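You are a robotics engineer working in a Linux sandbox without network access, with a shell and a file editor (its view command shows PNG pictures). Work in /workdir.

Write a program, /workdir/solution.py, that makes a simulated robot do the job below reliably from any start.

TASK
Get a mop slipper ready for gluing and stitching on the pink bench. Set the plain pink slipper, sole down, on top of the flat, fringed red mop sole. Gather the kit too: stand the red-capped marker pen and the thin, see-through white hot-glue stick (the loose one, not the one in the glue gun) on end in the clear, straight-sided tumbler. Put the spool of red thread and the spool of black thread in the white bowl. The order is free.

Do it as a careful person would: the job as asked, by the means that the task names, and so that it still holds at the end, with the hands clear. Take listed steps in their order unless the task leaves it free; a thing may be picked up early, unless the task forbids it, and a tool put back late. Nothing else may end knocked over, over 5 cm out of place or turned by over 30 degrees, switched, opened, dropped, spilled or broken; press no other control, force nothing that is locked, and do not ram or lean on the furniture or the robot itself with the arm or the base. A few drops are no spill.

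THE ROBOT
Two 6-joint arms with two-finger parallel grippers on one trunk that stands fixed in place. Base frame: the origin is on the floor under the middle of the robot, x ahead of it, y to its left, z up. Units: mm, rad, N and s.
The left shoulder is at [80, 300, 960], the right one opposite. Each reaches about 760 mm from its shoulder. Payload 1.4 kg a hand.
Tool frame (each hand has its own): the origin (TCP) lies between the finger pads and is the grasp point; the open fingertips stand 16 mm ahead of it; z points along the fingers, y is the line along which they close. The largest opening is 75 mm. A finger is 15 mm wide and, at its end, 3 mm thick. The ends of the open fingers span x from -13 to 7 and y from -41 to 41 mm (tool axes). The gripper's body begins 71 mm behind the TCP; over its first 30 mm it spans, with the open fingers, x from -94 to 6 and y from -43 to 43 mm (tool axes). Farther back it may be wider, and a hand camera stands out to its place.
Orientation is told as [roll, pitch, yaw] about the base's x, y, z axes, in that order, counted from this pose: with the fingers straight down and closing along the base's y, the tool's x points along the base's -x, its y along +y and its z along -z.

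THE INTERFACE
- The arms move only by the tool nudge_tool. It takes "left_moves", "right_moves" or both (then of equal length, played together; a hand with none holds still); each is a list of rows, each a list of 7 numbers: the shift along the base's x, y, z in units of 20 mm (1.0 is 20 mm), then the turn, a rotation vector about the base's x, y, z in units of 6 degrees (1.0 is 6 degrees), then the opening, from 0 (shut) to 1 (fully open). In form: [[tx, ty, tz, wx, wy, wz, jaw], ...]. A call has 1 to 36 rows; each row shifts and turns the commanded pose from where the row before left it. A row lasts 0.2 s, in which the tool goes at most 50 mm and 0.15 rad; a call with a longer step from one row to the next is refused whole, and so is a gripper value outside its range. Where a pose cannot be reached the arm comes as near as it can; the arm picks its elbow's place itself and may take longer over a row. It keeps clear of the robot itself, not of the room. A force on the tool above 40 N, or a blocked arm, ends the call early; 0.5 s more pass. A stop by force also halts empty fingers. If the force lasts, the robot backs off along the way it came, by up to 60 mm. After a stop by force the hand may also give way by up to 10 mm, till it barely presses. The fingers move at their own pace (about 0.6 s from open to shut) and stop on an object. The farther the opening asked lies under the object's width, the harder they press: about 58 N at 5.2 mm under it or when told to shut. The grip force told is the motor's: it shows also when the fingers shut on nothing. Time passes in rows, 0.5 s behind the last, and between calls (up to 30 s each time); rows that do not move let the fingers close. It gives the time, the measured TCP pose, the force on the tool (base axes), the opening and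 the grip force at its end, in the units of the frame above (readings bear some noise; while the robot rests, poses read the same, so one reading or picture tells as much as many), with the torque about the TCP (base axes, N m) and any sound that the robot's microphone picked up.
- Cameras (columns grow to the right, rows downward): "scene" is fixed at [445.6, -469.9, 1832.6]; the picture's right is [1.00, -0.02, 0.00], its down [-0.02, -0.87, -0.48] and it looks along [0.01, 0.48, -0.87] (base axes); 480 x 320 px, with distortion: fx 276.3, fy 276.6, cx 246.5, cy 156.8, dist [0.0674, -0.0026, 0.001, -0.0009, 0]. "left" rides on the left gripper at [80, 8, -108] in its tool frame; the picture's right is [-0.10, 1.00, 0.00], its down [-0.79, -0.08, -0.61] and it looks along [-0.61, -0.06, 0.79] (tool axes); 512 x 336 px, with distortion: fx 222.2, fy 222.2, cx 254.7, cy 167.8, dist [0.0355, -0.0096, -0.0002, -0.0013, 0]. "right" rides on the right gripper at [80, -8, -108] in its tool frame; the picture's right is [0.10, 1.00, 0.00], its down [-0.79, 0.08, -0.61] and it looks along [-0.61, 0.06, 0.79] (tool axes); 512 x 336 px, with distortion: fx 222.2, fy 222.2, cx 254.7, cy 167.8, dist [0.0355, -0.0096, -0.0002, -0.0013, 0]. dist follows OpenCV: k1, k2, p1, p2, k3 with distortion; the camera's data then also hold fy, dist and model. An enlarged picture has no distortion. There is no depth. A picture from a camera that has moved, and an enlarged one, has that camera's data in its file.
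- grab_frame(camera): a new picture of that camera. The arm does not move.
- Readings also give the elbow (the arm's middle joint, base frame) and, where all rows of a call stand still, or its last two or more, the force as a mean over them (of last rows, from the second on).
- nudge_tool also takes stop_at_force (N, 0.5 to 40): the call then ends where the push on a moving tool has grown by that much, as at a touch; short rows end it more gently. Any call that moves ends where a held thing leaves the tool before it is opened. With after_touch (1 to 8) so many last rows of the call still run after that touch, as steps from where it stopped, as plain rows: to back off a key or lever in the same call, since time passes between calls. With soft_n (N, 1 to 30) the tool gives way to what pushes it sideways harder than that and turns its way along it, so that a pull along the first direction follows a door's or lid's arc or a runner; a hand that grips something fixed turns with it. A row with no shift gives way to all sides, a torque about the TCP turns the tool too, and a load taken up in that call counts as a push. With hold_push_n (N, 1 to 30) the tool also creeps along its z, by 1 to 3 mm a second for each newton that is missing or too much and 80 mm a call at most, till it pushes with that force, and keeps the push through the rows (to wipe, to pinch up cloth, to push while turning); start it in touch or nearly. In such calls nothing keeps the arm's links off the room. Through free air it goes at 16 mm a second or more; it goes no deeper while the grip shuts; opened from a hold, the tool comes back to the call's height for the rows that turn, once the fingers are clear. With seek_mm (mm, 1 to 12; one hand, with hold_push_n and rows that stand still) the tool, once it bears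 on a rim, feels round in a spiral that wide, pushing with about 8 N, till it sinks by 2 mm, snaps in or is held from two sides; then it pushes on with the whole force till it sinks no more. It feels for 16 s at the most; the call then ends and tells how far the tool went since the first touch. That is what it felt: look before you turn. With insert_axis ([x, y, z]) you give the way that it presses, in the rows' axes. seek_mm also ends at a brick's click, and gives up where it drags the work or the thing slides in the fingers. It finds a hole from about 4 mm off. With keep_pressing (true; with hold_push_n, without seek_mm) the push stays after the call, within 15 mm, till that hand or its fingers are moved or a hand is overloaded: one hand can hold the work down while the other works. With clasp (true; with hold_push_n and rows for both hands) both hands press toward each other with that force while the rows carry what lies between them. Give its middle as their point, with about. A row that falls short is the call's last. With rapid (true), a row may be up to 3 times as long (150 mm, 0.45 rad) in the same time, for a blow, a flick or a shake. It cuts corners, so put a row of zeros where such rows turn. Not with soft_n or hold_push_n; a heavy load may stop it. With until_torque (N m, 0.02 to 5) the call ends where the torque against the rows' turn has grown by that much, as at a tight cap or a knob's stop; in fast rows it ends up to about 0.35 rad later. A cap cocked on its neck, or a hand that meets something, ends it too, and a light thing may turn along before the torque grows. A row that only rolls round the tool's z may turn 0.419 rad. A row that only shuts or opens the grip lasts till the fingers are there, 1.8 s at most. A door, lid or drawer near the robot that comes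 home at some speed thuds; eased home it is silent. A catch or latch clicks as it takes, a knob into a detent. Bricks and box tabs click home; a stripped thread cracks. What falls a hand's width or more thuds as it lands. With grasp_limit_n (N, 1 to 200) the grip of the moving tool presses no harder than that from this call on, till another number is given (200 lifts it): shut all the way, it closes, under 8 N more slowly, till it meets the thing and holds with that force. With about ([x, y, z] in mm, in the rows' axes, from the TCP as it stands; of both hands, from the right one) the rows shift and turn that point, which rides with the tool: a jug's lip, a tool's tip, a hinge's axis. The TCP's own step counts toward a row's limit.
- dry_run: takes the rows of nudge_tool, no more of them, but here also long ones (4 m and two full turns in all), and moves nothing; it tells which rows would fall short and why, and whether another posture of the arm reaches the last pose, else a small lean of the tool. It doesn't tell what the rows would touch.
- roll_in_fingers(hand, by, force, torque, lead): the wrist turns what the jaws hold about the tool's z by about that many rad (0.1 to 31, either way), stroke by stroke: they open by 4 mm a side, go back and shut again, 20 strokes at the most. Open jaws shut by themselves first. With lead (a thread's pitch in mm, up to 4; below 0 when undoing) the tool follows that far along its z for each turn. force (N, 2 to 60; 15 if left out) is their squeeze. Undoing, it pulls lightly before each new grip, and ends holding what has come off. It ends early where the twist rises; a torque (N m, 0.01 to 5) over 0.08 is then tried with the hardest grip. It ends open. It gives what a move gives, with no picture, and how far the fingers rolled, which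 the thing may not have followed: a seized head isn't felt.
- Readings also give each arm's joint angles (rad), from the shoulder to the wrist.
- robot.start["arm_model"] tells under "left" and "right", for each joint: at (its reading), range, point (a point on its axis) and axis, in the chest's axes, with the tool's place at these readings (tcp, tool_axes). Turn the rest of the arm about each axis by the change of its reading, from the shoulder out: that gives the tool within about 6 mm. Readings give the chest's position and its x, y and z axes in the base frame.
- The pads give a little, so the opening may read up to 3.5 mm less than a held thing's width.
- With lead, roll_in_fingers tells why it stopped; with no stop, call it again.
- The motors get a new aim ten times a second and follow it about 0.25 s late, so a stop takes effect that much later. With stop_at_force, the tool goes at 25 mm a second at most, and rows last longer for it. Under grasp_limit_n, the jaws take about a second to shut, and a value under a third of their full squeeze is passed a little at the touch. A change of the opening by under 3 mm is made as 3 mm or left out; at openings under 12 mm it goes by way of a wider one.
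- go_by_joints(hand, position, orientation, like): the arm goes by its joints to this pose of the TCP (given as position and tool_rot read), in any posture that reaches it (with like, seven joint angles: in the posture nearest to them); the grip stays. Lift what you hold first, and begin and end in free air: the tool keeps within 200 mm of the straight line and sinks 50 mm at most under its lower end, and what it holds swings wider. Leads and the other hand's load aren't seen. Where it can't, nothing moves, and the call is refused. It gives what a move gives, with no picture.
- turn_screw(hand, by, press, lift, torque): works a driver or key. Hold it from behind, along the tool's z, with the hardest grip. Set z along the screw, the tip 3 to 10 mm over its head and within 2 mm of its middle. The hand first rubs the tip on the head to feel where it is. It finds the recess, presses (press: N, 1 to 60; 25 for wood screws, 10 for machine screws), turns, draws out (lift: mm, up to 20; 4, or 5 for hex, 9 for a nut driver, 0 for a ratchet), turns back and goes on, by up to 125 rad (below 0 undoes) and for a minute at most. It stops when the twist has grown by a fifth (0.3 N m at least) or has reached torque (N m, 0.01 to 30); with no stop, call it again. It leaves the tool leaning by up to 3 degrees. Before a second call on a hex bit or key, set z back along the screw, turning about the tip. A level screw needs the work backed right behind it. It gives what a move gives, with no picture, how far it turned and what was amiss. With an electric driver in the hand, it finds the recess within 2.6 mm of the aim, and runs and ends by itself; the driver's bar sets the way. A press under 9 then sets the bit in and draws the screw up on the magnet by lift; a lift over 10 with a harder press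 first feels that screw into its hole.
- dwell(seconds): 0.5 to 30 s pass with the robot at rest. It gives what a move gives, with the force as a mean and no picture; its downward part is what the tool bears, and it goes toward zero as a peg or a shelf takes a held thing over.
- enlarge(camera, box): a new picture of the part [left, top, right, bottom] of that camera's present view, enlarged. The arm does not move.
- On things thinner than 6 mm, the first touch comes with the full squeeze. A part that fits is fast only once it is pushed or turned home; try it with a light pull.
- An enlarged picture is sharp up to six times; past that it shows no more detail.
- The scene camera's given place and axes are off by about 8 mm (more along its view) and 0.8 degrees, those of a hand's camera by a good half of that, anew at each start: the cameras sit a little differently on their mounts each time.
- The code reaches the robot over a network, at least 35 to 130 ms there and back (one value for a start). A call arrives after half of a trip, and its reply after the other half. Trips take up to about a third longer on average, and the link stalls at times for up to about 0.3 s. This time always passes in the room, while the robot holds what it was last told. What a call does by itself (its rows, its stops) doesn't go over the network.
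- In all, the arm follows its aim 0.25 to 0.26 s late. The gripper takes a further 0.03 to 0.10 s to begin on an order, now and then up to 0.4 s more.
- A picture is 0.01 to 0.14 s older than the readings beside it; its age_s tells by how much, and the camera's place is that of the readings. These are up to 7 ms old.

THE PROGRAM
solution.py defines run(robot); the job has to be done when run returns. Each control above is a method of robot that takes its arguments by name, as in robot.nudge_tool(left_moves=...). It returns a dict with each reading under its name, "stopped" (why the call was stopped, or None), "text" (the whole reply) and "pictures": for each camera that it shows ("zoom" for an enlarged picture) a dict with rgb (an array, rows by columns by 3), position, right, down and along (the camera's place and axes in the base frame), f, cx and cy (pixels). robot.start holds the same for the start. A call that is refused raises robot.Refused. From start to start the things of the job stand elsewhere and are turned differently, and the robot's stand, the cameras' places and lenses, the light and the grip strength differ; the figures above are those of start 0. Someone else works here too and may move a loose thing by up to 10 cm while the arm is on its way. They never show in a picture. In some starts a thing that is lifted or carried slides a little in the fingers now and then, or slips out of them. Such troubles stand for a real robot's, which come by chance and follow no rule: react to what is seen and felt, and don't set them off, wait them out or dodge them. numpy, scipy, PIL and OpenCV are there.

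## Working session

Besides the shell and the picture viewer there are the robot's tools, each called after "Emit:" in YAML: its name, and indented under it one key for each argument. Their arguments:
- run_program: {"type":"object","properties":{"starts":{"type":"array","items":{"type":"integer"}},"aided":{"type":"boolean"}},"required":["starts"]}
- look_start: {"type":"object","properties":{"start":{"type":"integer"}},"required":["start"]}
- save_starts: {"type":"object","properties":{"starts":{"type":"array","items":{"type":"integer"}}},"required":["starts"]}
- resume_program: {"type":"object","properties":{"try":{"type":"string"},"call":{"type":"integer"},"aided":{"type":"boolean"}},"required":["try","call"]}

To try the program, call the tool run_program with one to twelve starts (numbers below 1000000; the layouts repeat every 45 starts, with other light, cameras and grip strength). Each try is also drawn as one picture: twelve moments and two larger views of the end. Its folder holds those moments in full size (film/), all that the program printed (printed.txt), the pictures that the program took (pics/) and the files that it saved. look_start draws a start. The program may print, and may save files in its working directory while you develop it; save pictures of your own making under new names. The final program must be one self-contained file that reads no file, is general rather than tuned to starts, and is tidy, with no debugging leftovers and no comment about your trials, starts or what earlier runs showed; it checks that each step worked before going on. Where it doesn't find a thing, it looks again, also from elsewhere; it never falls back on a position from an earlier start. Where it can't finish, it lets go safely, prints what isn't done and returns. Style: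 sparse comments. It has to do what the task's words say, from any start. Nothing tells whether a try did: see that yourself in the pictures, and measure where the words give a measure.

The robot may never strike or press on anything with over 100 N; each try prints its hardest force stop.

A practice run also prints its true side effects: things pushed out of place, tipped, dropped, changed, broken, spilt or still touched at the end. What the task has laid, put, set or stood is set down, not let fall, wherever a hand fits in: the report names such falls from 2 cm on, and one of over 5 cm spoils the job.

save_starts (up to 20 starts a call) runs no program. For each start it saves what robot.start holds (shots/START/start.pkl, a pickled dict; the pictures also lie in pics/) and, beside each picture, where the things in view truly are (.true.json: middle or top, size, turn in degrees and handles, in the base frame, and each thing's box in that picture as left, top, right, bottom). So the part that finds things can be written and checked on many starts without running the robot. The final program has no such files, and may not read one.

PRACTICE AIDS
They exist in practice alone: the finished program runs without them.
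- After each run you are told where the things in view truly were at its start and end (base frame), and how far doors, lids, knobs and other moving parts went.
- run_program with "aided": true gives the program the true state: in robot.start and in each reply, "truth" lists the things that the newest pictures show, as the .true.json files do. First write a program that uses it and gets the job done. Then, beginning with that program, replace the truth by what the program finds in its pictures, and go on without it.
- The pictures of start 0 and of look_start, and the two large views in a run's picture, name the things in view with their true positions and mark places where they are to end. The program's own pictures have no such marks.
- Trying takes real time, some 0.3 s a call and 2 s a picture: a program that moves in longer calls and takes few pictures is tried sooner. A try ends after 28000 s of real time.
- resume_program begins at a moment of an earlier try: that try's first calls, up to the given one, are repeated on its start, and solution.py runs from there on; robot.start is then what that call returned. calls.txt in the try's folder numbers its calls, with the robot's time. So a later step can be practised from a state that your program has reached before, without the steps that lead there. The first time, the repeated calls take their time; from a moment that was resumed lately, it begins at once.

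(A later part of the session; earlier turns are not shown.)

```bash
cd /workdir; wc -l src/*.py; cat src/a_geom.py; cat src/b_shapes.py
```

```text
  138 src/a_geom.py
  182 src/b_shapes.py
  463 src/c_vision.py
  387 src/d_arm.py
  342 src/e_job.py
 1512 total
"""Sets the slipper on the mop sole, the spools in the bowl, and the marker and glue stick in the tumbler."""
from collections import namedtuple
from contextlib import suppress
from functools import lru_cache
from itertools import product

import cv2
import numpy as np
from scipy.spatial import cKDTree
from scipy.spatial.transform import Rotation

BENCH = 800.0
X, Y, Z = np.eye(3)
SIDE = {'left': 1, 'right': -1}
GOALS = {'slipper': 'mop sole', 'red spool': 'bowl', 'black spool': 'bowl', 'glue stick': 'tumbler', 'marker': 'tumbler'}
rad = np.radians
norm = np.linalg.norm


# ---------------------------------------------------------------- geometry and kinematics

def unit(v):
    return v / np.maximum(norm(v, axis=-1, keepdims=True), 1e-9)


def turn(axis, angle=1.0):
    v = np.asarray(angle, float)[..., None] * axis
    return Rotation.from_rotvec(v.reshape(-1, 3)).as_matrix().reshape(v.shape + (3,))


def rotvec(R):
    return Rotation.from_matrix(R).as_rotvec()


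def pose(p=(0, 0, 0), R=np.eye(3)):
    p = np.asarray(p, float)
    T = np.zeros(np.broadcast_shapes(p.shape[:-1], R.shape[:-2]) + (4, 4))
    T[..., :3, :3], T[..., :3, 3], T[..., 3, 3] = R, p, 1
    return T


def inv(T):
    R = np.swapaxes(T[..., :3, :3], -1, -2)
    return pose(-(R @ T[..., :3, 3:])[..., 0], R)


def apply(T, points):
    return points @ np.swapaxes(T[..., :3, :3], -1, -2) + T[..., None, :3, 3]


def shifted(T, by):
    return pose(T[..., :3, 3] + by, T[..., :3, :3])


def twisted(T, twist):
    return pose(T[..., :3, 3] + twist[..., :3], turn(twist[..., 3:]) @ T[..., :3, :3])


def about(poses, point, R):
    return pose(point + (R @ (poses[..., :3, 3] - point)[..., None])[..., 0], R @ poses[..., :3, :3])


def aligned(a, b):
    """The shortest turns that take the unit vector a to the unit vectors b."""
    axis = np.cross(a, b)
    return turn(unit(axis + 1e-9 * X), np.arctan2(norm(axis, axis=-1), b @ a))


def on_bench(x, y, yaw):
    return pose((x, y, BENCH), turn(Z, yaw))


def twist_between(A, B):
    return np.r_[B[:3, 3] - A[:3, 3], rotvec(B[:3, :3] @ A[:3, :3].T)]


def grid(*axes):
    return np.array(list(product(*axes)), float).T


def pointing(azimuth, pitch, roll=0.0):
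    """Tool axes with the fingers leaning from straight down toward an azimuth."""
    return turn(Z, azimuth) @ turn(Y, np.pi - pitch) @ turn(Z, roll)


UPPER, FORE, LINK = 264.0, 252.3, 73.8
WRIST = np.array([-43.3, 0, -166.7])


def base(hand):
    return np.array([60.0, 300 * SIDE[hand], 960])


def skeleton(hand, q):
    """The elbow and the two wrist joints for joint angles q."""
    slope = np.cumsum(q[..., 1:4], -1)
    out = 20 + np.cumsum(np.sin(slope) * [UPPER, FORE, LINK], -1)
    up = np.cumsum(np.cos(slope) * [UPPER, FORE, LINK], -1)
    return base(hand) + np.stack([out * np.cos(q[..., :1]), out * np.sin(q[..., :1]), up], -1)


def fk(hand, q):
    R = turn(Z, q[..., 0]) @ turn(Y, q[..., 1:4].sum(-1)) @ turn(X, q[..., 4]) @ turn(Z, q[..., 5])
    return pose(skeleton(hand, q)[..., 2, :] - R @ WRIST, R)


def ik(hand, T):
    """Joint angles for a tool pose, and the reach left over in mm."""
    W = T[..., :3, 3] + T[..., :3, :3] @ WRIST - base(hand)
    azimuth = np.arctan2(W[..., 1], W[..., 0])
    M = turn(Z, -azimuth) @ T[..., :3, :3]
    slope = np.arctan2(M[..., 0, 2], M[..., 2, 2]) % (2 * np.pi)
    out = np.hypot(W[..., 0], W[..., 1]) - 20 - LINK * np.sin(slope)
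    up = W[..., 2] - LINK * np.cos(slope)
    span = np.hypot(out, up)
    bend = np.arccos(np.clip((span ** 2 - UPPER ** 2 - FORE ** 2) / (2 * UPPER * FORE), -1, 1))
    shoulder = np.arctan2(out, up) - np.arctan2(FORE * np.sin(bend), UPPER + FORE * np.cos(bend))
    q = np.stack([azimuth, shoulder, bend, slope - shoulder - bend, -np.arcsin(np.clip(M[..., 1, 2], -1, 1)),
                  np.arctan2(M[..., 1, 0], M[..., 1, 1])], -1)
    return q, UPPER + FORE - span


def sag(q):
    """How far the links bend under their own weight, as joint angles."""
    upper, hand, none = q[..., 1], q[..., 1:4].sum(-1), 0 * q[..., 0]
    return rad(np.stack([none, .28 * np.sin(upper) + .06 * np.sin(hand), none, .42 * np.sin(hand),
                         .55 * np.cos(hand) * np.sin(q[..., 4]), none], -1))


def joint_margin(q):
    return np.min(np.minimum(q - [-1.2, -1.2, -1.0, -1.29, -1.4, -2.05], [1.2, 2.0, 2.7, 1.77, 1.4, 2.05] - q), -1)


def read_pose(reply, hand):
    R = Rotation.from_euler('xyz', reply[hand + '_tool_rot']).as_matrix()
    return pose(reply[hand + '_position'], R @ np.diag([-1.0, 1, -1]))


# ---------------------------------------------------------------- shapes

# Colours as multiples of the bench's own.
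PLAIN, WHITE, RED, BLACK = (1, 1, 1), (.96, 1.34, 1.48), (.62, .24, .24), (.2, .18, .18)
TAN, MILKY, PINK, CRIMSON = (.79, .89, .71), (.87, 1.0, 1.01), (.98, 1.2, 1.38), (.9, .28, .56)
SMOKY, PALE, OLIVE = (.45, .45, .45), (.82, 1.03, 1.09), (.83, .88, .81)


@lru_cache(None)
def contrast(a, b):
    """Channel weights that give 1 for the step from colour b to a, and little for shading."""
    a, b = np.array(a, float), np.array(b, float)
    w = np.linalg.solve(.04 * np.eye(3) + np.outer(a, a) + np.outer(b, b), a - b)
    return w / (w @ (a - b))


def rings(profile, spacing=7.0):
    """Points on the surface that an (r, z) profile sweeps round the z axis."""
    profile = np.array(profile, float)
    points = []
    for a, b in zip(profile, profile[1:]):
        for r, z in np.linspace(a, b, int(norm(b - a) / spacing) + 2):
            angle = np.linspace(0, 2 * np.pi, int(2 * np.pi * r / spacing) + 6, endpoint=False)
            points.append(np.c_[r * np.cos(angle), r * np.sin(angle), angle * 0 + z])
    return np.unique(np.vstack(points).round(3), axis=0)


def arc(z, r, middle, half, left, right):
    n = max(5, int(2 * half * r / 5))
    angle = middle + half * ((np.arange(n) + .5) * 2 / n - 1)
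    out = np.c_[np.cos(angle), np.sin(angle), np.zeros(n)]
    return r * out + z * Z, np.cross(Z, out), np.tile(contrast(left, right), (n, 1))


class Shape:
    """Origin on the bench, z up. edges(eye) gives outline points, their tangents and colour steps."""
    yaws = np.zeros(1)
    step = 3.0
    rough = 0.5
    rest = 0.0
    shadow = 0.0        # the contact shadow swallows edges lower than this
    radius = 45.0
    seed = None
    lying = False


class Lathe(Shape):
    """Sections (from, to, radius, colour) on one axis, standing along z or lying along x."""

    def __init__(self, sections, lying=False, step=3.0, both_ways=False):
        self.sections, self.lying, self.step = sections, lying, step
        self.radius = max(s[2] for s in sections)
        self.half = sections[-1][1]
        self.shadow = 5.5 if self.radius > 5 else -1
        self.frame = pose(self.radius * Z, turn(Y, np.pi / 2)) if lying else pose(self.half * Z)
        profile = [(0, -self.half)] + [(r, z) for a, b, r, _ in sections for z in (a, b)] + [(0, self.half)]
        self.cloud = apply(self.frame, rings(profile))
        if lying:
            span = 2 * np.pi if both_ways else np.pi
            self.yaws = np.linspace(0, span, int(span * self.half / step / 1.3) + 6, endpoint=False)
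            self.seed = (self.radius, next(c for a, b, r, c in sections if b > 0))

    def edges(self, eye):
        eye = apply(inv(self.frame), eye)[0]
        toward, far = np.arctan2(eye[1], eye[0]), np.hypot(eye[0], eye[1])
        parts = []
        for a, b, r, colour in self.sections:
            n = int((b - a) / 6)
            for side in (1, -1):
                angle = toward + side * np.arccos(min(r / far, .99))
                along = np.linspace(a + 2.5, b - 2.5, n)[:, None] * Z
                parts.append((along + r * np.array([np.cos(angle), np.sin(angle), 0]),
                              np.tile(side * Z, (n, 1)), np.tile(contrast(colour, PLAIN), (n, 1))))
        for (_, z, r0, below), (_, _, r1, above) in zip(self.sections, self.sections[1:]):
            if below != above:
                parts.append(arc(z, max(r0, r1) if (eye[2] > z) == (r1 > r0) else min(r0, r1), toward, 1.1,
                                 above, below))
        for sign, (_, _, r, colour) in ((-1, self.sections[0]), (1, self.sections[-1])):
            facing = sign * eye[2] > self.half
            colours = (colour, PLAIN) if facing == (sign > 0) else (PLAIN, colour)
            parts.append(arc(sign * self.half, r, toward + np.pi * facing, 1.45, *colours))
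        points, tangents, weights = map(np.vstack, zip(*parts))
        shown = np.ones(len(points), bool)
        for a, b, r, _ in self.sections:
            for z in (a, b):
                t = (z - points[:, 2]) / (eye[2] - points[:, 2] + 1e-6)
                crossing = points[:, :2] + t[:, None] * (eye - points)[:, :2]
                shown &= (t < 1e-4) | (t > 1) | (norm(crossing, axis=1) > r - .05)
        return apply(self.frame, points[shown]), tangents[shown] @ self.frame[:3, :3].T, weights[shown]


class Vessel(Shape):
    """An open vessel, seen by its rim: circles (radius, colour inside, colour outside)."""

    def __init__(self, profile, circles, step, steepness):
        self.profile, self.step, self.steepness = np.array(profile, float), step, steepness
        self.radius, self.height = self.profile[-1]
        self.cloud = rings(profile)
        parts = [arc(self.height, r, 0, np.pi, inside, outside) for r, inside, outside in circles]
        self.rim = tuple(map(np.vstack, zip(*parts)))

    def edges(self, eye):
        steep = eye[2] - self.height > self.steepness * norm(eye[:2])
        return self.rim if steep else tuple(part[:0] for part in self.rim)


class Convex(Shape):
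    """A nearly convex thing, seen by the hull of its corners."""
    yaws = rad(np.arange(0, 360, 6))

    def __init__(self, corners, colour, step, rough, rest=0.0):
        self.step, self.rough, self.rest = step, rough, rest
        self.cloud = corners + rest * Z
        self.weight = contrast(colour, PLAIN)
        self.seed = (rest + corners[:, 2].max() * .7, colour)

    def ring(self, eye):
        flat = (self.cloud - eye)[:, :2] / np.maximum(eye[2] - self.cloud[:, 2:], 5)
        return self.cloud[cv2.convexHull(np.float32(flat * 1000), returnPoints=False)[:, 0]]

    def edges(self, eye):
        start = self.ring(eye)
        side = np.roll(start, -1, 0) - start
        length = norm(side, axis=1)
        count = np.where(length < 45, np.round(length / 10), 0).astype(int)
        k = np.repeat(np.arange(len(start)), count)
        share = (np.arange(len(k)) - (np.cumsum(count) - count)[k] + .5) / count[k]
        return start[k] + share[:, None] * side[k], unit(side[k]), np.tile(self.weight, (len(k), 1))


class Flat(Convex):
    def ring(self, eye):
        return np.vstack([self.cloud[1::2], self.cloud[-2::-2]])


def slab(outline, heights):
    return np.array([(x, y, z) for x, left, right in outline for y in (left, right) for z in heights], float)


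def slipper_corners(outline, crown, sole, boxy):
    """The sole, and over its front the arches of the vamp: crown holds their heights."""
    angle = np.linspace(0, np.pi, 13)[1:-1]
    across, up = np.sign(np.cos(angle)) * np.abs(np.cos(angle)) ** boxy, np.sin(angle) ** boxy
    arches = []
    for k, ((x, left, right), top) in enumerate(zip(outline[5:], crown)):
        arches.append(np.c_[x - 17 * up * (k == 0), (left + right) / 2 + ((left - right) / 2 - 3) * across,
                            sole[1] + (top - sole[1]) * up])
    return np.vstack([slab(outline, sole)] + arches)


# Outlines as (x, left edge, right edge), the toe toward +x.
SLIPPER_OUTLINE = [(-137, 8, -10), (-128, 27, -31), (-113, 38, -41), (-90, 43, -44), (-55, 42, -43), (-20, 44, -43),
                   (5, 48, -46), (30, 53, -51), (55, 56, -55), (80, 57, -52), (100, 54, -42), (118, 44, -31),
                   (131, 30, -15), (138, 14, 3)]
MOP_OUTLINE = [(-159, 14, -14), (-147, 40, -40), (-128, 56, -57), (-100, 66, -63), (-60, 63, -62), (-20, 63, -63),
               (20, 71, -71), (55, 77, -77), (85, 77, -76), (115, 67, -63), (143, 46, -44), (160, 22, -9)]
SLIPPER = slipper_corners(SLIPPER_OUTLINE, (71, 68, 62, 56, 50, 45, 37, 23), (10.5, 15), .95)
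MOP_TOP = 15.0


def spool(flange, thread, lying):
    return Lathe([(-21.5, -17.5, 14, flange), (-17.5, 17.5, 12.5, thread), (17.5, 21.5, 14, flange)], lying)


def stick(colour):
    return Lathe([(-50, 50, 3.5, colour)], True, 2.5)


SHAPES = {
    'mop sole': [Flat(slab(MOP_OUTLINE, (10,)), CRIMSON, 8, 3.0)],
    'bowl': [Vessel([(0, 8), (30, 8), (48, 16), (61, 30), (69, 45), (74, 61)], [(74.5, WHITE, PLAIN)], 5, .25)],
    'slipper': [Convex(SLIPPER, PINK, 6, 1.0), Convex(SLIPPER, PINK, 6, 1.0, rest=MOP_TOP)],
    'marker': [Lathe([(-67.5, -59.5, 7.7, RED), (-59.5, 19, 8.3, PALE), (19, 67.5, 8.8, RED)], True, 4, True)],
    'red spool': [spool(PALE, RED, False), spool(PALE, RED, True)],
    'black spool': [spool(TAN, BLACK, False), spool(TAN, BLACK, True)],
    'tumbler': [Vessel([(0, 10), (30, 10), (34.5, 110)], [(36, SMOKY, PLAIN), (33.2, PLAIN, SMOKY)], 3, .42)],
    'glue stick': [stick(MILKY)],
}
# On end, the stick catches less light.
ON_END = {'marker': SHAPES['marker'][0], 'glue stick': stick(OLIVE)}
```

```bash
cd /workdir; cat src/c_vision.py
```

```text
# ---------------------------------------------------------------- seeing

def gripper_parts(gap):
    """Corners and padding of the fingers, the body and the camera, in the tool's axes."""
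    finger = np.array([(7, 0, 16), (-7, 0, 16), (7, 3, 16), (-7, 3, 16), (7, 0, -65), (7, 28, -65), (-66, 0, -65),
                       (-66, 12, -65)]) + gap / 2 * Y
    body = grid((-94, 7), (-48, 48), (-58, -90)).T
    return [(finger, 0), (finger * [1, -1, 1], 0), (body, 0), (grid((-43.,), (0,), (-100, -190)).T, 38),
            (np.array([(0., 0, -112), (80, 0, -108)]), 22)]


def camera_pose(picture):
    return pose(picture['position'], np.array([picture['right'], picture['down'], picture['along']]).T)


class View:
    """One picture, with the best knowledge of where it was taken from."""

    def __init__(self, picture, camera):
        self.camera, self.rgb = camera, np.float32(picture['rgb'])
        self.told = self.pose = camera_pose(picture)
        self.f = np.array([picture['f'], picture.get('fy', picture['f'])])
        self.centre = np.array([picture['cx'], picture['cy']])
        self.dist = np.array(picture.get('dist', np.zeros(5)), float)
        self.size = np.array(self.rgb.shape[1::-1])
        self.plain = self.joints = None
        self.robot = np.zeros(self.rgb.shape[:2], np.uint8)
        self.slopes = {}

    def pixels(self, local):
        depth = local[..., 2:]
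        xy = np.where(depth > 10, local[..., :2] / np.maximum(depth, 10), 9)
        if self.dist.any():
            k1, k2, p1, p2, _ = self.dist
            x, y = xy[..., 0], xy[..., 1]
            r2 = np.minimum(x * x + y * y, 2.5)
            xy = xy * (1 + k1 * r2 + k2 * r2 * r2 + 2 * p1 * y + 2 * p2 * x)[..., None] + r2[..., None] * [p2, p1]
        return xy * self.f + self.centre

    def project(self, points, T=None):
        T = self.pose if T is None else T
        return self.pixels((points - T[..., None, :3, 3]) @ T[..., :3, :3])

    def scale(self, point):
        return self.f[0] / max((point - self.pose[:3, 3]) @ self.pose[:3, 2], 50)

    def inside(self, uv):
        return ((uv > 3) & (uv < self.size - 4)).all(-1)

    @staticmethod
    def sample(image, uv):
        if not uv.size:
            return np.zeros(uv.shape[:-1] + image.shape[2:], image.dtype)
        maps = np.float32(uv).reshape(-1, uv.shape[-2], 2)
        values = cv2.remap(image, maps, None, cv2.INTER_LINEAR, borderMode=cv2.BORDER_CONSTANT)
        return values.reshape(uv.shape[:-1] + image.shape[2:])

    def paint(self, image, points, padding, value):
        ahead = points[(points - self.pose[:3, 3]) @ self.pose[:3, 2] > 12]
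        if len(ahead):
            hull = cv2.convexHull(np.int32(self.project(ahead).clip(-3000, 3000)))
            cv2.fillConvexPoly(image, hull, value)
            cv2.polylines(image, [hull], True, value, int(2 * padding * self.scale(ahead.mean(0))) + 3)

    def edges(self, shape, T):
        """The edge points of a shape: their places, pixels, normals in the picture and colour steps."""
        points, tangents, weights = shape.edges(apply(inv(T), self.pose[:3, 3])[0])
        points = apply(T, points)
        uv = self.project(points)
        along = unit(self.project(points + .2 * tangents @ T[:3, :3].T) - uv)
        lit = points[:, 2] > BENCH + shape.shadow
        return points[lit], uv[lit], along[lit, ::-1] * [1, -1], weights[lit]

    def shows(self, points, uv, cover):
        against_bench = unit(self.pose[:3, 3] - points)[:, 2] > .15
        return self.inside(uv) & against_bench & (self.sample(cover, uv) <= np.clip(points[:, 2] - BENCH, 0, 250))

    def response(self, uv, normals, weights, blur):
        """The share of the expected colour step that is found across each edge point."""
        blur = round(max(blur, .8) * 2.5) / 2.5
        if blur not in self.slopes:
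            smooth = cv2.GaussianBlur(self.rgb, (0, 0), blur) / self.plain
            gain = np.sqrt(2 * np.pi * (blur ** 2 + 1)) / 8
            self.slopes[blur] = [cv2.Sobel(smooth, -1, dx, 1 - dx, scale=gain) for dx in (1, 0)]
        return sum(np.einsum('...kc,kc->...k', self.sample(slope, uv), np.float32(weights * normals[:, [i]]))
                   for i, slope in enumerate(self.slopes[blur]))

    def outline(self, shape, T, cover):
        """The edge points of a shape that this view should show, and how many it has in all."""
        points, uv, normals, weights = self.edges(shape, T)
        shown = self.shows(points, uv, cover)
        return points[shown], uv[shown], normals[shown], weights[shown], len(points)

    def support(self, shape, T, cover, blur=0):
        """How well the picture bears out a pose, and the share of the outline that it shows."""
        points, uv, normals, weights, count = self.outline(shape, T, cover)
        if len(points) < 4:
            return 0.0, 0.0
        found = self.response(uv, normals, weights, max(blur, 1.5 * shape.rough) * self.scale(T[:3, 3]))
        return agreement(found).mean(), len(points) / count

    def match(self, shape, T, cover, window):
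        """Nearest true edges: model points, pixels per mm of motion, offsets in pixels, and their spread."""
        points, uv, normals, weights, _ = self.outline(shape, T, cover)
        if len(points) < 4:
            return np.zeros((0, 3)), np.zeros((0, 3)), np.zeros(0), np.zeros(0)
        rough = shape.rough * self.scale(T[:3, 3])
        window = window + rough
        offsets = np.linspace(-window, window, 21)
        found = self.response(uv + offsets[:, None, None] * normals, normals, weights, max(rough, window / 5))
        peak = (found[1:-1] >= found[:-2]) & (found[1:-1] > found[2:])
        best = 1 + np.argmax(peak * np.minimum(found, 1.2)[1:-1] * np.exp(-(offsets[1:-1, None] / window) ** 2), 0)
        a, b, c = (found[best + k, np.arange(len(uv))] for k in (-1, 0, 1))
        offset = offsets[best] + window / 20 * (a - c) / np.minimum(a - 2 * b + c, -1e-6)
        slope = np.stack([((self.project(points + axis) - uv) * normals).sum(1) for axis in np.eye(3)], 1)
        good = (b > .25) & (b >= a) & (b > c)
        return points[good], slope[good], offset[good], np.hypot(.5, rough) / np.minimum(b[good] / .6, 1)

    def guesses(self, shape, spots, cover, count=3):
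        """The (x, y, yaw) among the spots at which the shape fits the picture best."""
        middle = spots + Z * shape.cloud[:, 2].mean()
        spots = spots[self.inside(self.project(middle))]
        if shape.seed and len(spots):
            height, colour = shape.seed
            smooth = cv2.GaussianBlur(self.rgb, (0, 0), 1) / self.plain
            tint = np.concatenate([self.sample(smooth, part[:, None])[:, 0] for part in
                                   np.array_split(self.project(spots + height * Z), len(spots) // 30000 + 1)])
            spots = spots[(tint - PLAIN) @ contrast(colour, PLAIN) > .3]
        found = []
        blocks = (spots[:, :2] // (.25 * (self.pose[2, 3] - BENCH) + 30)) @ [1, 100]
        for block in np.unique(blocks):
            some = spots[blocks == block]
            middle = some.mean(0)
            moves = np.float32((some - middle) @ self.pose[:3, :3])[:, None]
            scores = np.zeros((len(shape.yaws), len(some)))
            for k, yaw in enumerate(shape.yaws):
                points, _, normals, weights = self.edges(shape, pose(middle, turn(Z, yaw)))
                if len(points) < 8:
                    continue
                uv = self.pixels(np.float32(apply(inv(self.pose), points)) + moves)
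                shown = self.shows(points, uv, cover)
                votes = agreement(self.response(uv, normals, weights, .45 * shape.step * self.scale(middle)))
                scores[k] = (votes * shown).sum(1) / (.7 * shown.sum(1) + .3 * len(points))
            found.append(np.c_[scores.max(0), some[:, :2], shape.yaws[scores.argmax(0)]])
        found = np.vstack(found + [np.zeros((0, 4))])
        best = []
        while len(found) and len(best) < count:
            best.append(found[found[:, 0].argmax()])
            found = found[norm(found[:, 1:3] - best[-1][1:3], axis=1) > 4 * shape.step]
        return [b for b in best if b[0] > .25]


def agreement(response):
    return np.clip(response / .55, -1, 1) * np.clip(2.2 - .4 * np.abs(response), .3, 1)


def fingertip(bright, near):
    """The pixel at the top of the dark finger in a window round the expected one."""
    corner = np.int32(near) - 26
    window = cv2.resize(bright[corner[1]:corner[1] + 70, corner[0]:corner[0] + 52], None, fx=4, fy=4,
                        interpolation=cv2.INTER_CUBIC)
    level = np.percentile(window, [5, 60]) @ [.7, .3]
    for _ in range(2):
        dark = cv2.morphologyEx(np.uint8(window < level), cv2.MORPH_OPEN, np.ones((5, 5)))
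        count, labels, stats, _ = cv2.connectedComponentsWithStats(dark)
        if count < 2:
            return near + 100
        rows, columns = np.nonzero(labels == 1 + stats[1:, cv2.CC_STAT_AREA].argmax())
        top = rows.min()
        middle = int(columns[rows < top + 10].mean())
        behind = window[max(0, top - 14):max(1, top - 6), max(0, middle - 10):middle + 10]
        level = (np.median(behind) + np.median(window[rows, columns][rows < top + 50])) / 2
    return corner + (np.c_[columns, rows][rows < top + 12].mean(0) + .5) / 4 - .5


def robust_step(J, offset, spread, information, deviation, window):
    """One Gauss-Newton step against a Gaussian prior, with stray edges weighed down."""
    step = np.zeros(len(deviation))
    for width in (window, window / 2, window / 4):
        weight = 1 / (1 + ((offset - J @ step) / np.maximum(spread, width)) ** 2) / (2.5 * spread) ** 2
        H = information + J.T @ (J * weight[:, None])
        step = np.linalg.solve(H, J.T @ (weight * offset) - information @ deviation)
    return step, H


def twist_rows(points, slope, pivot):
    return np.c_[slope, np.cross(points - pivot, slope)]


def polish(shape, T, freedom, views, covers, pivot=None):
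    """Refines a pose within some twists (columns, one spread each). Gives its support and the pose."""
    pivot = T[:3, 3] if pivot is None else pivot
    deviation, now = np.zeros(freedom.shape[1]), T
    for window in (1.5 * shape.step, shape.step, 2, 1.5):
        matches = [v.match(shape, now, c, max(2, window * v.scale(pivot))) for v, c in zip(views, covers)]
        points, slope, offset, spread = map(np.concatenate, zip(*matches))
        J = twist_rows(points, slope, pivot) @ freedom
        deviation += robust_step(J, offset, spread, np.eye(len(deviation)), deviation, window)[0]
        twist = freedom @ deviation
        now = shifted(about(T, pivot, turn(twist[3:])), twist[:3])
    support, share = np.array([v.support(shape, now, c) for v, c in zip(views, covers)]).T
    return support @ share / max(share.sum() + .12, .6), now


class Thing:
    def __init__(self, name, slot):
        self.name, self.slot, self.shape = name, slice(slot, slot + 3), SHAPES[name][0]
        self.proof = {'glue stick': .68, 'tumbler': .36}.get(name, .55)     # the support that a sighting needs
        self.known = False      # it lies in the open and its place is in the map
        self.stowed = None      # its pose in the bowl or the tumbler, from the middle of that vessel
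        self.done = False
        self.tries = self.searches = 0


class Map:
    """One Kalman filter over the places of the things and the errors of the cameras and arms."""
    SLOTS = {'scene': slice(0, 6), 'left': slice(6, 21), 'right': slice(21, 36)}
    # Per arm: six joint offsets, a shift of the whole arm, and the twist of its camera on the mount.
    ARM_SPREAD = np.r_[rad([.4, .25, .25, 2.3, 2.3, 2.3]), .8, .8, .8, 4.5, 4.5, 4.5, rad([.4, .4, .4])]
    JITTER = {'scene': np.r_[.1, .1, .1, rad([.01] * 3)], 'hand': np.r_[1.2, 1.2, 1.2, rad([.3] * 3)]}
    UNKNOWN = np.array([15, 15, .3])

    def __init__(self, start):
        self.things = {name: Thing(name, 36 + 3 * k) for k, name in enumerate(SHAPES)}
        self.x = np.zeros(36 + 3 * len(SHAPES))
        self.P = np.diag(np.r_[9, 9, 13, rad([.7] * 3), self.ARM_SPREAD, self.ARM_SPREAD,
                               np.tile(self.UNKNOWN, len(SHAPES))] ** 2)
        self.mount = {h: inv(read_pose(start, h)) @ camera_pose(start['pictures'][h]) for h in SIDE}
        self.home = {h: ik(h, read_pose(start, h))[0] for h in SIDE}
        self.front = np.inf     # the bench reaches at least this near to the robot

    def known(self, but=()):
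        return [t for t in self.things.values() if t.known and t not in but]

    def place(self, thing, x=None):
        return on_bench(*(self.x if x is None else x)[thing.slot])

    def contents(self, vessel):
        clouds = [apply(t.stowed, t.shape.cloud) for t in self.things.values()
                  if t.stowed is not None and GOALS[t.name] == vessel.name]
        return np.vstack(clouds + [np.zeros((0, 3))]) + self.place(vessel)[:3, 3]

    def put(self, thing, shape, place, spread):
        thing.shape, thing.known, thing.searches = shape, True, 0
        self.front = min(self.front, place[0, 3])
        self.x[thing.slot] = *place[:2, 3], np.arctan2(place[1, 0], place[0, 0])
        self.P[thing.slot, :] = self.P[:, thing.slot] = 0
        self.loosen(thing, spread)

    def loosen(self, thing, mm):
        self.P[thing.slot, thing.slot] += np.diag([mm, mm, mm / 60]) ** 2

    def errors(self, hand, x):
        """Joint offsets, and the shift by which the arm reads the true place in its home posture."""
        error, home = x[self.SLOTS[hand]], self.home[hand]
        at = fk(hand, np.array([home, home + error[:6]]))[:, :3, 3]
        return error[:6] - sag(home), error[6:9] + at[0] - at[1]

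    def tool(self, hand, q, x=None):
        """Where the fingers truly are when the joints read q."""
        offsets, shift = self.errors(hand, self.x if x is None else x)
        return shifted(fk(hand, q + offsets + sag(q)), shift)

    def joints(self, hand, T):
        offsets, shift = self.errors(hand, self.x)
        q, spare = ik(hand, shifted(T, -shift))
        return q - offsets - sag(q - offsets), spare

    def eye(self, view, x):
        error = x[self.SLOTS[view.camera]]
        if view.camera == 'scene':
            return twisted(view.told, error)
        return self.tool(view.camera, view.joints, x) @ twisted(self.mount[view.camera], error[9:])

    def eye_slopes(self, view, x):
        A, T = np.zeros((6, len(x))), self.eye(view, x)
        for k in range(len(x))[self.SLOTS[view.camera]]:
            A[:, k] = twist_between(T, self.eye(view, x + 1e-4 * (np.arange(len(x)) == k))) / 1e-4
        return A

    def cover(self, view, but, x=None):
        """Per pixel, the height of the tallest thing that may hide what lies there."""
        cover = np.zeros_like(view.robot)
        for thing in sorted(self.known([but]), key=lambda t: t.shape.cloud[:, 2].max()):
            cloud = thing.shape.cloud
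            view.paint(cover, apply(self.place(thing, x), cloud), 1, int(cloud[:, 2].max()))
        return np.maximum(cover, view.robot)

    def rough_turns(self, view, covariance):
        """Twists of a poorly known camera that bring the outlines near their edges."""
        blank = np.zeros_like(view.robot)
        parts = [view.outline(t.shape, self.place(t), blank) for t in self.known()]
        points, _, normals, weights = (np.concatenate(p) for p in list(zip(*parts))[:4])
        if len(points) < 20:
            return [np.zeros(6)]
        rng = np.random.default_rng(0)

        def scores(twists, blur):
            uv = view.project(points, twisted(view.pose, twists))
            return (agreement(view.response(uv, normals, weights, blur)) * (view.sample(view.robot, uv) == 0)).sum(1)

        twists = rng.multivariate_normal(np.zeros(6), 1.5 * covariance, 2500)
        twists = twists[np.argsort(-scores(twists, 4))[:24]]
        for share, blur in ((.25, 3), (.12, 2), (.06, 2)):
            tries = twists[:, None] + share * rng.multivariate_normal(np.zeros(6), covariance, (len(twists), 60))
            found = scores(tries.reshape(-1, 6), blur).reshape(len(twists), -1)
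            twists = tries[np.arange(len(twists)), found.argmax(1)][np.argsort(-found.max(1))[:len(twists) // 2]]
        return twists

    def adjust(self, view, things, covariance, start, windows):
        n = len(self.x)
        information, deviation = np.linalg.inv(covariance), start
        A = np.c_[self.eye_slopes(view, self.x), np.eye(6)]
        H, covers = information, None
        for window in windows + (None,):
            x = self.x + deviation[:n]
            view.pose = twisted(self.eye(view, x), deviation[n:])
            covers = covers or {t: self.cover(view, t, x) for t in things}
            if window is None or not things:
                break
            rows = []
            for thing in things:
                T = self.place(thing, x)
                points, slope, offset, spread = view.match(thing.shape, T, covers[thing], window)
                J = -twist_rows(points, slope, view.pose[:3, 3]) @ A
                J[:, thing.slot] = twist_rows(points, slope, T[:3, 3])[:, [0, 1, 5]] * [1, 1, len(thing.shape.yaws) > 1]
                rows.append((J, offset, spread))
            step, H = robust_step(*map(np.concatenate, zip(*rows)), information, deviation, window)
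            deviation = deviation + step
        return deviation, H, {t: view.support(t.shape, self.place(t, x), covers[t]) for t in things}

    def fuse(self, view):
        """Takes a picture into the map. Gives each known thing's support and shown share."""
        n = len(self.x)
        for thing in self.known():
            self.loosen(thing, .3)
        covariance = np.zeros((n + 6, n + 6))
        covariance[:n, :n] = self.P
        covariance[n:, n:] = np.diag(self.JITTER['scene' if view.camera == 'scene' else 'hand'] ** 2)
        view.pose = self.eye(view, self.x)
        A = np.c_[self.eye_slopes(view, self.x), np.eye(6)]
        doubt = A @ covariance @ A.T
        starts = [np.zeros(n + 6)]
        if view.camera != 'scene' and np.sqrt(np.trace(doubt[3:, 3:])) > rad(1.2) and self.known():
            starts = [covariance @ A.T @ np.linalg.solve(doubt, twist) for twist in self.rough_turns(view, doubt)]
        fits = [self.adjust(view, self.known(), covariance, start, (8, 5, 3, 2)) for start in starts]
        deviation, _, seen = max(fits, key=lambda fit: sum(s * share for s, share in fit[2].values()))
        good = [t for t, (support, share) in seen.items() if support > min(.5, t.proof) and share > .2]
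        deviation, H, better = self.adjust(view, good, covariance, deviation * bool(good), (3, 2, 2))
        self.x = self.x + deviation[:n]
        self.P = np.linalg.inv(H)[:n, :n]
        return {**seen, **better}

    def fuse_fingertips(self, views, gap):
        """Fixes a hand camera's place on its mount by where the open fingertips show."""
        view = views[0]
        slots = np.arange(len(self.x))[self.SLOTS[view.camera]][9:]
        tips = np.array([(3.9, side * (gap / 2 + 1.75), 13.4) for side in (-1, 1)])

        def expected(twist):
            return view.project(tips, twisted(self.mount[view.camera], twist)).ravel()

        bright = np.max([v.rgb.max(2) for v in views], 0)
        now = expected(self.x[slots])
        miss = np.concatenate([fingertip(bright, uv) for uv in now.reshape(2, 2)]) - now
        H = np.zeros((4, len(self.x)))
        H[:, slots] = np.array([(expected(self.x[slots] + 1e-4 * e) - now) / 1e-4 for e in np.eye(6)]).T
        S = np.linalg.inv(H @ self.P @ H.T + .6 ** 2 * np.eye(4))
        if miss @ S @ miss < 25:
            gain = self.P @ H.T @ S
            self.x, self.P = self.x + gain @ miss, self.P - gain @ H @ self.P
        return miss @ S @ miss < 25

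    def overlaps(self, thing, shape, place):
        cloud = apply(on_bench(*place), shape.cloud[::3])
        for other in self.known([thing]):
            if {thing.name, other.name} == {'slipper', 'mop sole'}:
                continue
            low = other.shape.cloud[other.shape.cloud[:, 2] < cloud[:, 2].max() - BENCH + other.shape.rest + 8]
            hull = cv2.convexHull(np.float32(apply(self.place(other), low)[:, :2]))
            if np.mean([cv2.pointPolygonTest(hull, tuple(p), True) > 2 for p in cloud[:, :2]]) > .25:
                return True
        return False

    def search(self, thing, views, within):
        """The best (support, shape, place) for a thing within some distance of its last place."""
        covers = [self.cover(view, thing) for view in views]
        best = (0.0, None, None)
        for shape in SHAPES[thing.name]:
            spots = grid(np.arange(420, 860, shape.step), np.arange(-570, 640, shape.step), (BENCH,)).T
            spots = spots[norm(spots[:, :2] - self.x[thing.slot][:2], axis=1) < within]
            if thing.name == 'slipper':
                mop = self.things['mop sole']
                spots = spots[(mop.known & (norm(spots[:, :2] - self.x[mop.slot][:2], axis=1) < 75)) == bool(shape.rest)]
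            guesses = [g for view, cover in zip(views, covers) for g in view.guesses(shape, spots, cover)]
            guesses = [g for g in sorted(guesses, key=lambda g: -g[0]) if not self.overlaps(thing, shape, g[1:])]
            guesses = [g[1:] for g in guesses[:4]]
            if isinstance(shape, Convex):
                guesses += [g + np.pi * Z for g in guesses[:1]]
            freedom = np.eye(6)[:, [0, 1, 5]] * self.UNKNOWN * [1, 1, len(shape.yaws) > 1]
            for guess in guesses:
                support, place = polish(shape, on_bench(*guess), freedom, views, covers)
                if support > best[0]:
                    best = (support, shape, place)
        return best

    def in_hand(self, thing, tool, grip, view):
        """The support and grip of a held pen, which may have pivoted or slid between the pads."""
        pivot = apply(tool, 8 * Z)[0]
        freedom = np.c_[np.eye(6)[:, :3] * 3, np.r_[0, 0, 0, tool[:3, 1] * rad(4)], np.r_[0, 0, 0, tool[:3, 2] * rad(1)]]
        cover = view.robot * (view.robot == 255)
        fits = []
        for angle in rad(np.arange(-80, 81, 4)):
            T = about(tool @ grip, pivot, turn(tool[:3, 1], angle))
            support, T = polish(ON_END[thing.name], T, freedom, [view], [cover], pivot)
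            fits.append((support - .15 * abs(angle), inv(tool) @ T))
        return max(fits, key=lambda fit: fit[0])

    def in_tumbler(self, thing, view):
        """The support and pose of a pen that stands in the tumbler."""
        shape, centre = ON_END[thing.name], self.place(self.things['tumbler'])[:3, 3]
        # The rim is left out, and so is the marker's lower half, which reflections hide.
        cover = np.maximum(view.robot, 60 * (thing.name == 'marker'))
        rim = view.project(arc(110, 34.5, 0, np.pi, PLAIN, SMOKY)[0] + centre)
        cv2.polylines(cover, [np.int32(rim.round())], True, 255, int(5 * view.scale(centre)) + 1)
        spots = np.vstack([r * turn(Z, np.arange(n) * 2 * np.pi / n) @ X for r, n in ((0, 1), (.5, 7), (1, 20))])
        poses = []
        for foot, top in product(spots * (30 - shape.radius) + 9 * Z, spots * (33 - shape.radius) + 100 * Z):
            up = unit(top - foot)
            for way in (1, -1)[:1 + (len(shape.sections) > 1)]:
                poses.append(pose(centre + foot + shape.half * up, aligned(X, way * up)) @ pose(-shape.radius * Z))

        def extent(T):
            return np.sqrt(norm(np.diff(view.project(apply(T, np.array([X, -X]))), axis=0)))

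        poses.sort(key=lambda T: -np.prod(view.support(shape, T, cover, 2)) * extent(T))
        fits = [polish(shape, T, np.diag([3, 3, 1, .04, .04, .04]), [view], [cover]) for T in poses[:8]]
        return max(fits, key=lambda fit: fit[0] * extent(fit[1]))

    def in_bowl(self, thing, view):
        """The support and pose of a spool in the bowl, by the patch of its thread's colour."""
        spots = grid(np.arange(-56, 57, 1.5), np.arange(-56, 57, 1.5), (25,)).T
        spots = spots[norm(spots[:, :2], axis=1) < 56] + self.place(self.things['bowl'])[:3, 3]
        uv = view.project(spots)
        tint = view.sample(view.rgb / view.plain, uv) + 1e-3
        redness, light = tint[:, 0] / tint[:, 1:].mean(1), tint.max(1) / np.median(tint.max(1))
        like = redness > 1.22 if thing.name == 'red spool' else (redness < .9) & (light < .42)
        found = spots[like & view.shows(spots, uv, view.robot)]
        return min(len(found) / 110, 1), pose(np.median(found if len(found) else spots, 0) - 17 * Z)

    def in_place(self, thing, view):
        """Whether a thing is seen where it belongs."""
        goal = self.things[GOALS[thing.name]]
        if goal.name == 'mop sole':
            T = inv(self.place(goal)) @ self.place(thing)
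            return goal.known and thing.known and norm(T[:2, 3]) < 25 and abs(T[1, 0]) < .2
        if thing.known or not goal.known:
            return False
        support, T = (self.in_bowl if goal.name == 'bowl' else self.in_tumbler)(thing, view)
        if support < (.65 if thing.stowed is None else .4):
            return False
        thing.stowed = shifted(T, -self.place(goal)[:3, 3])
        return True
```

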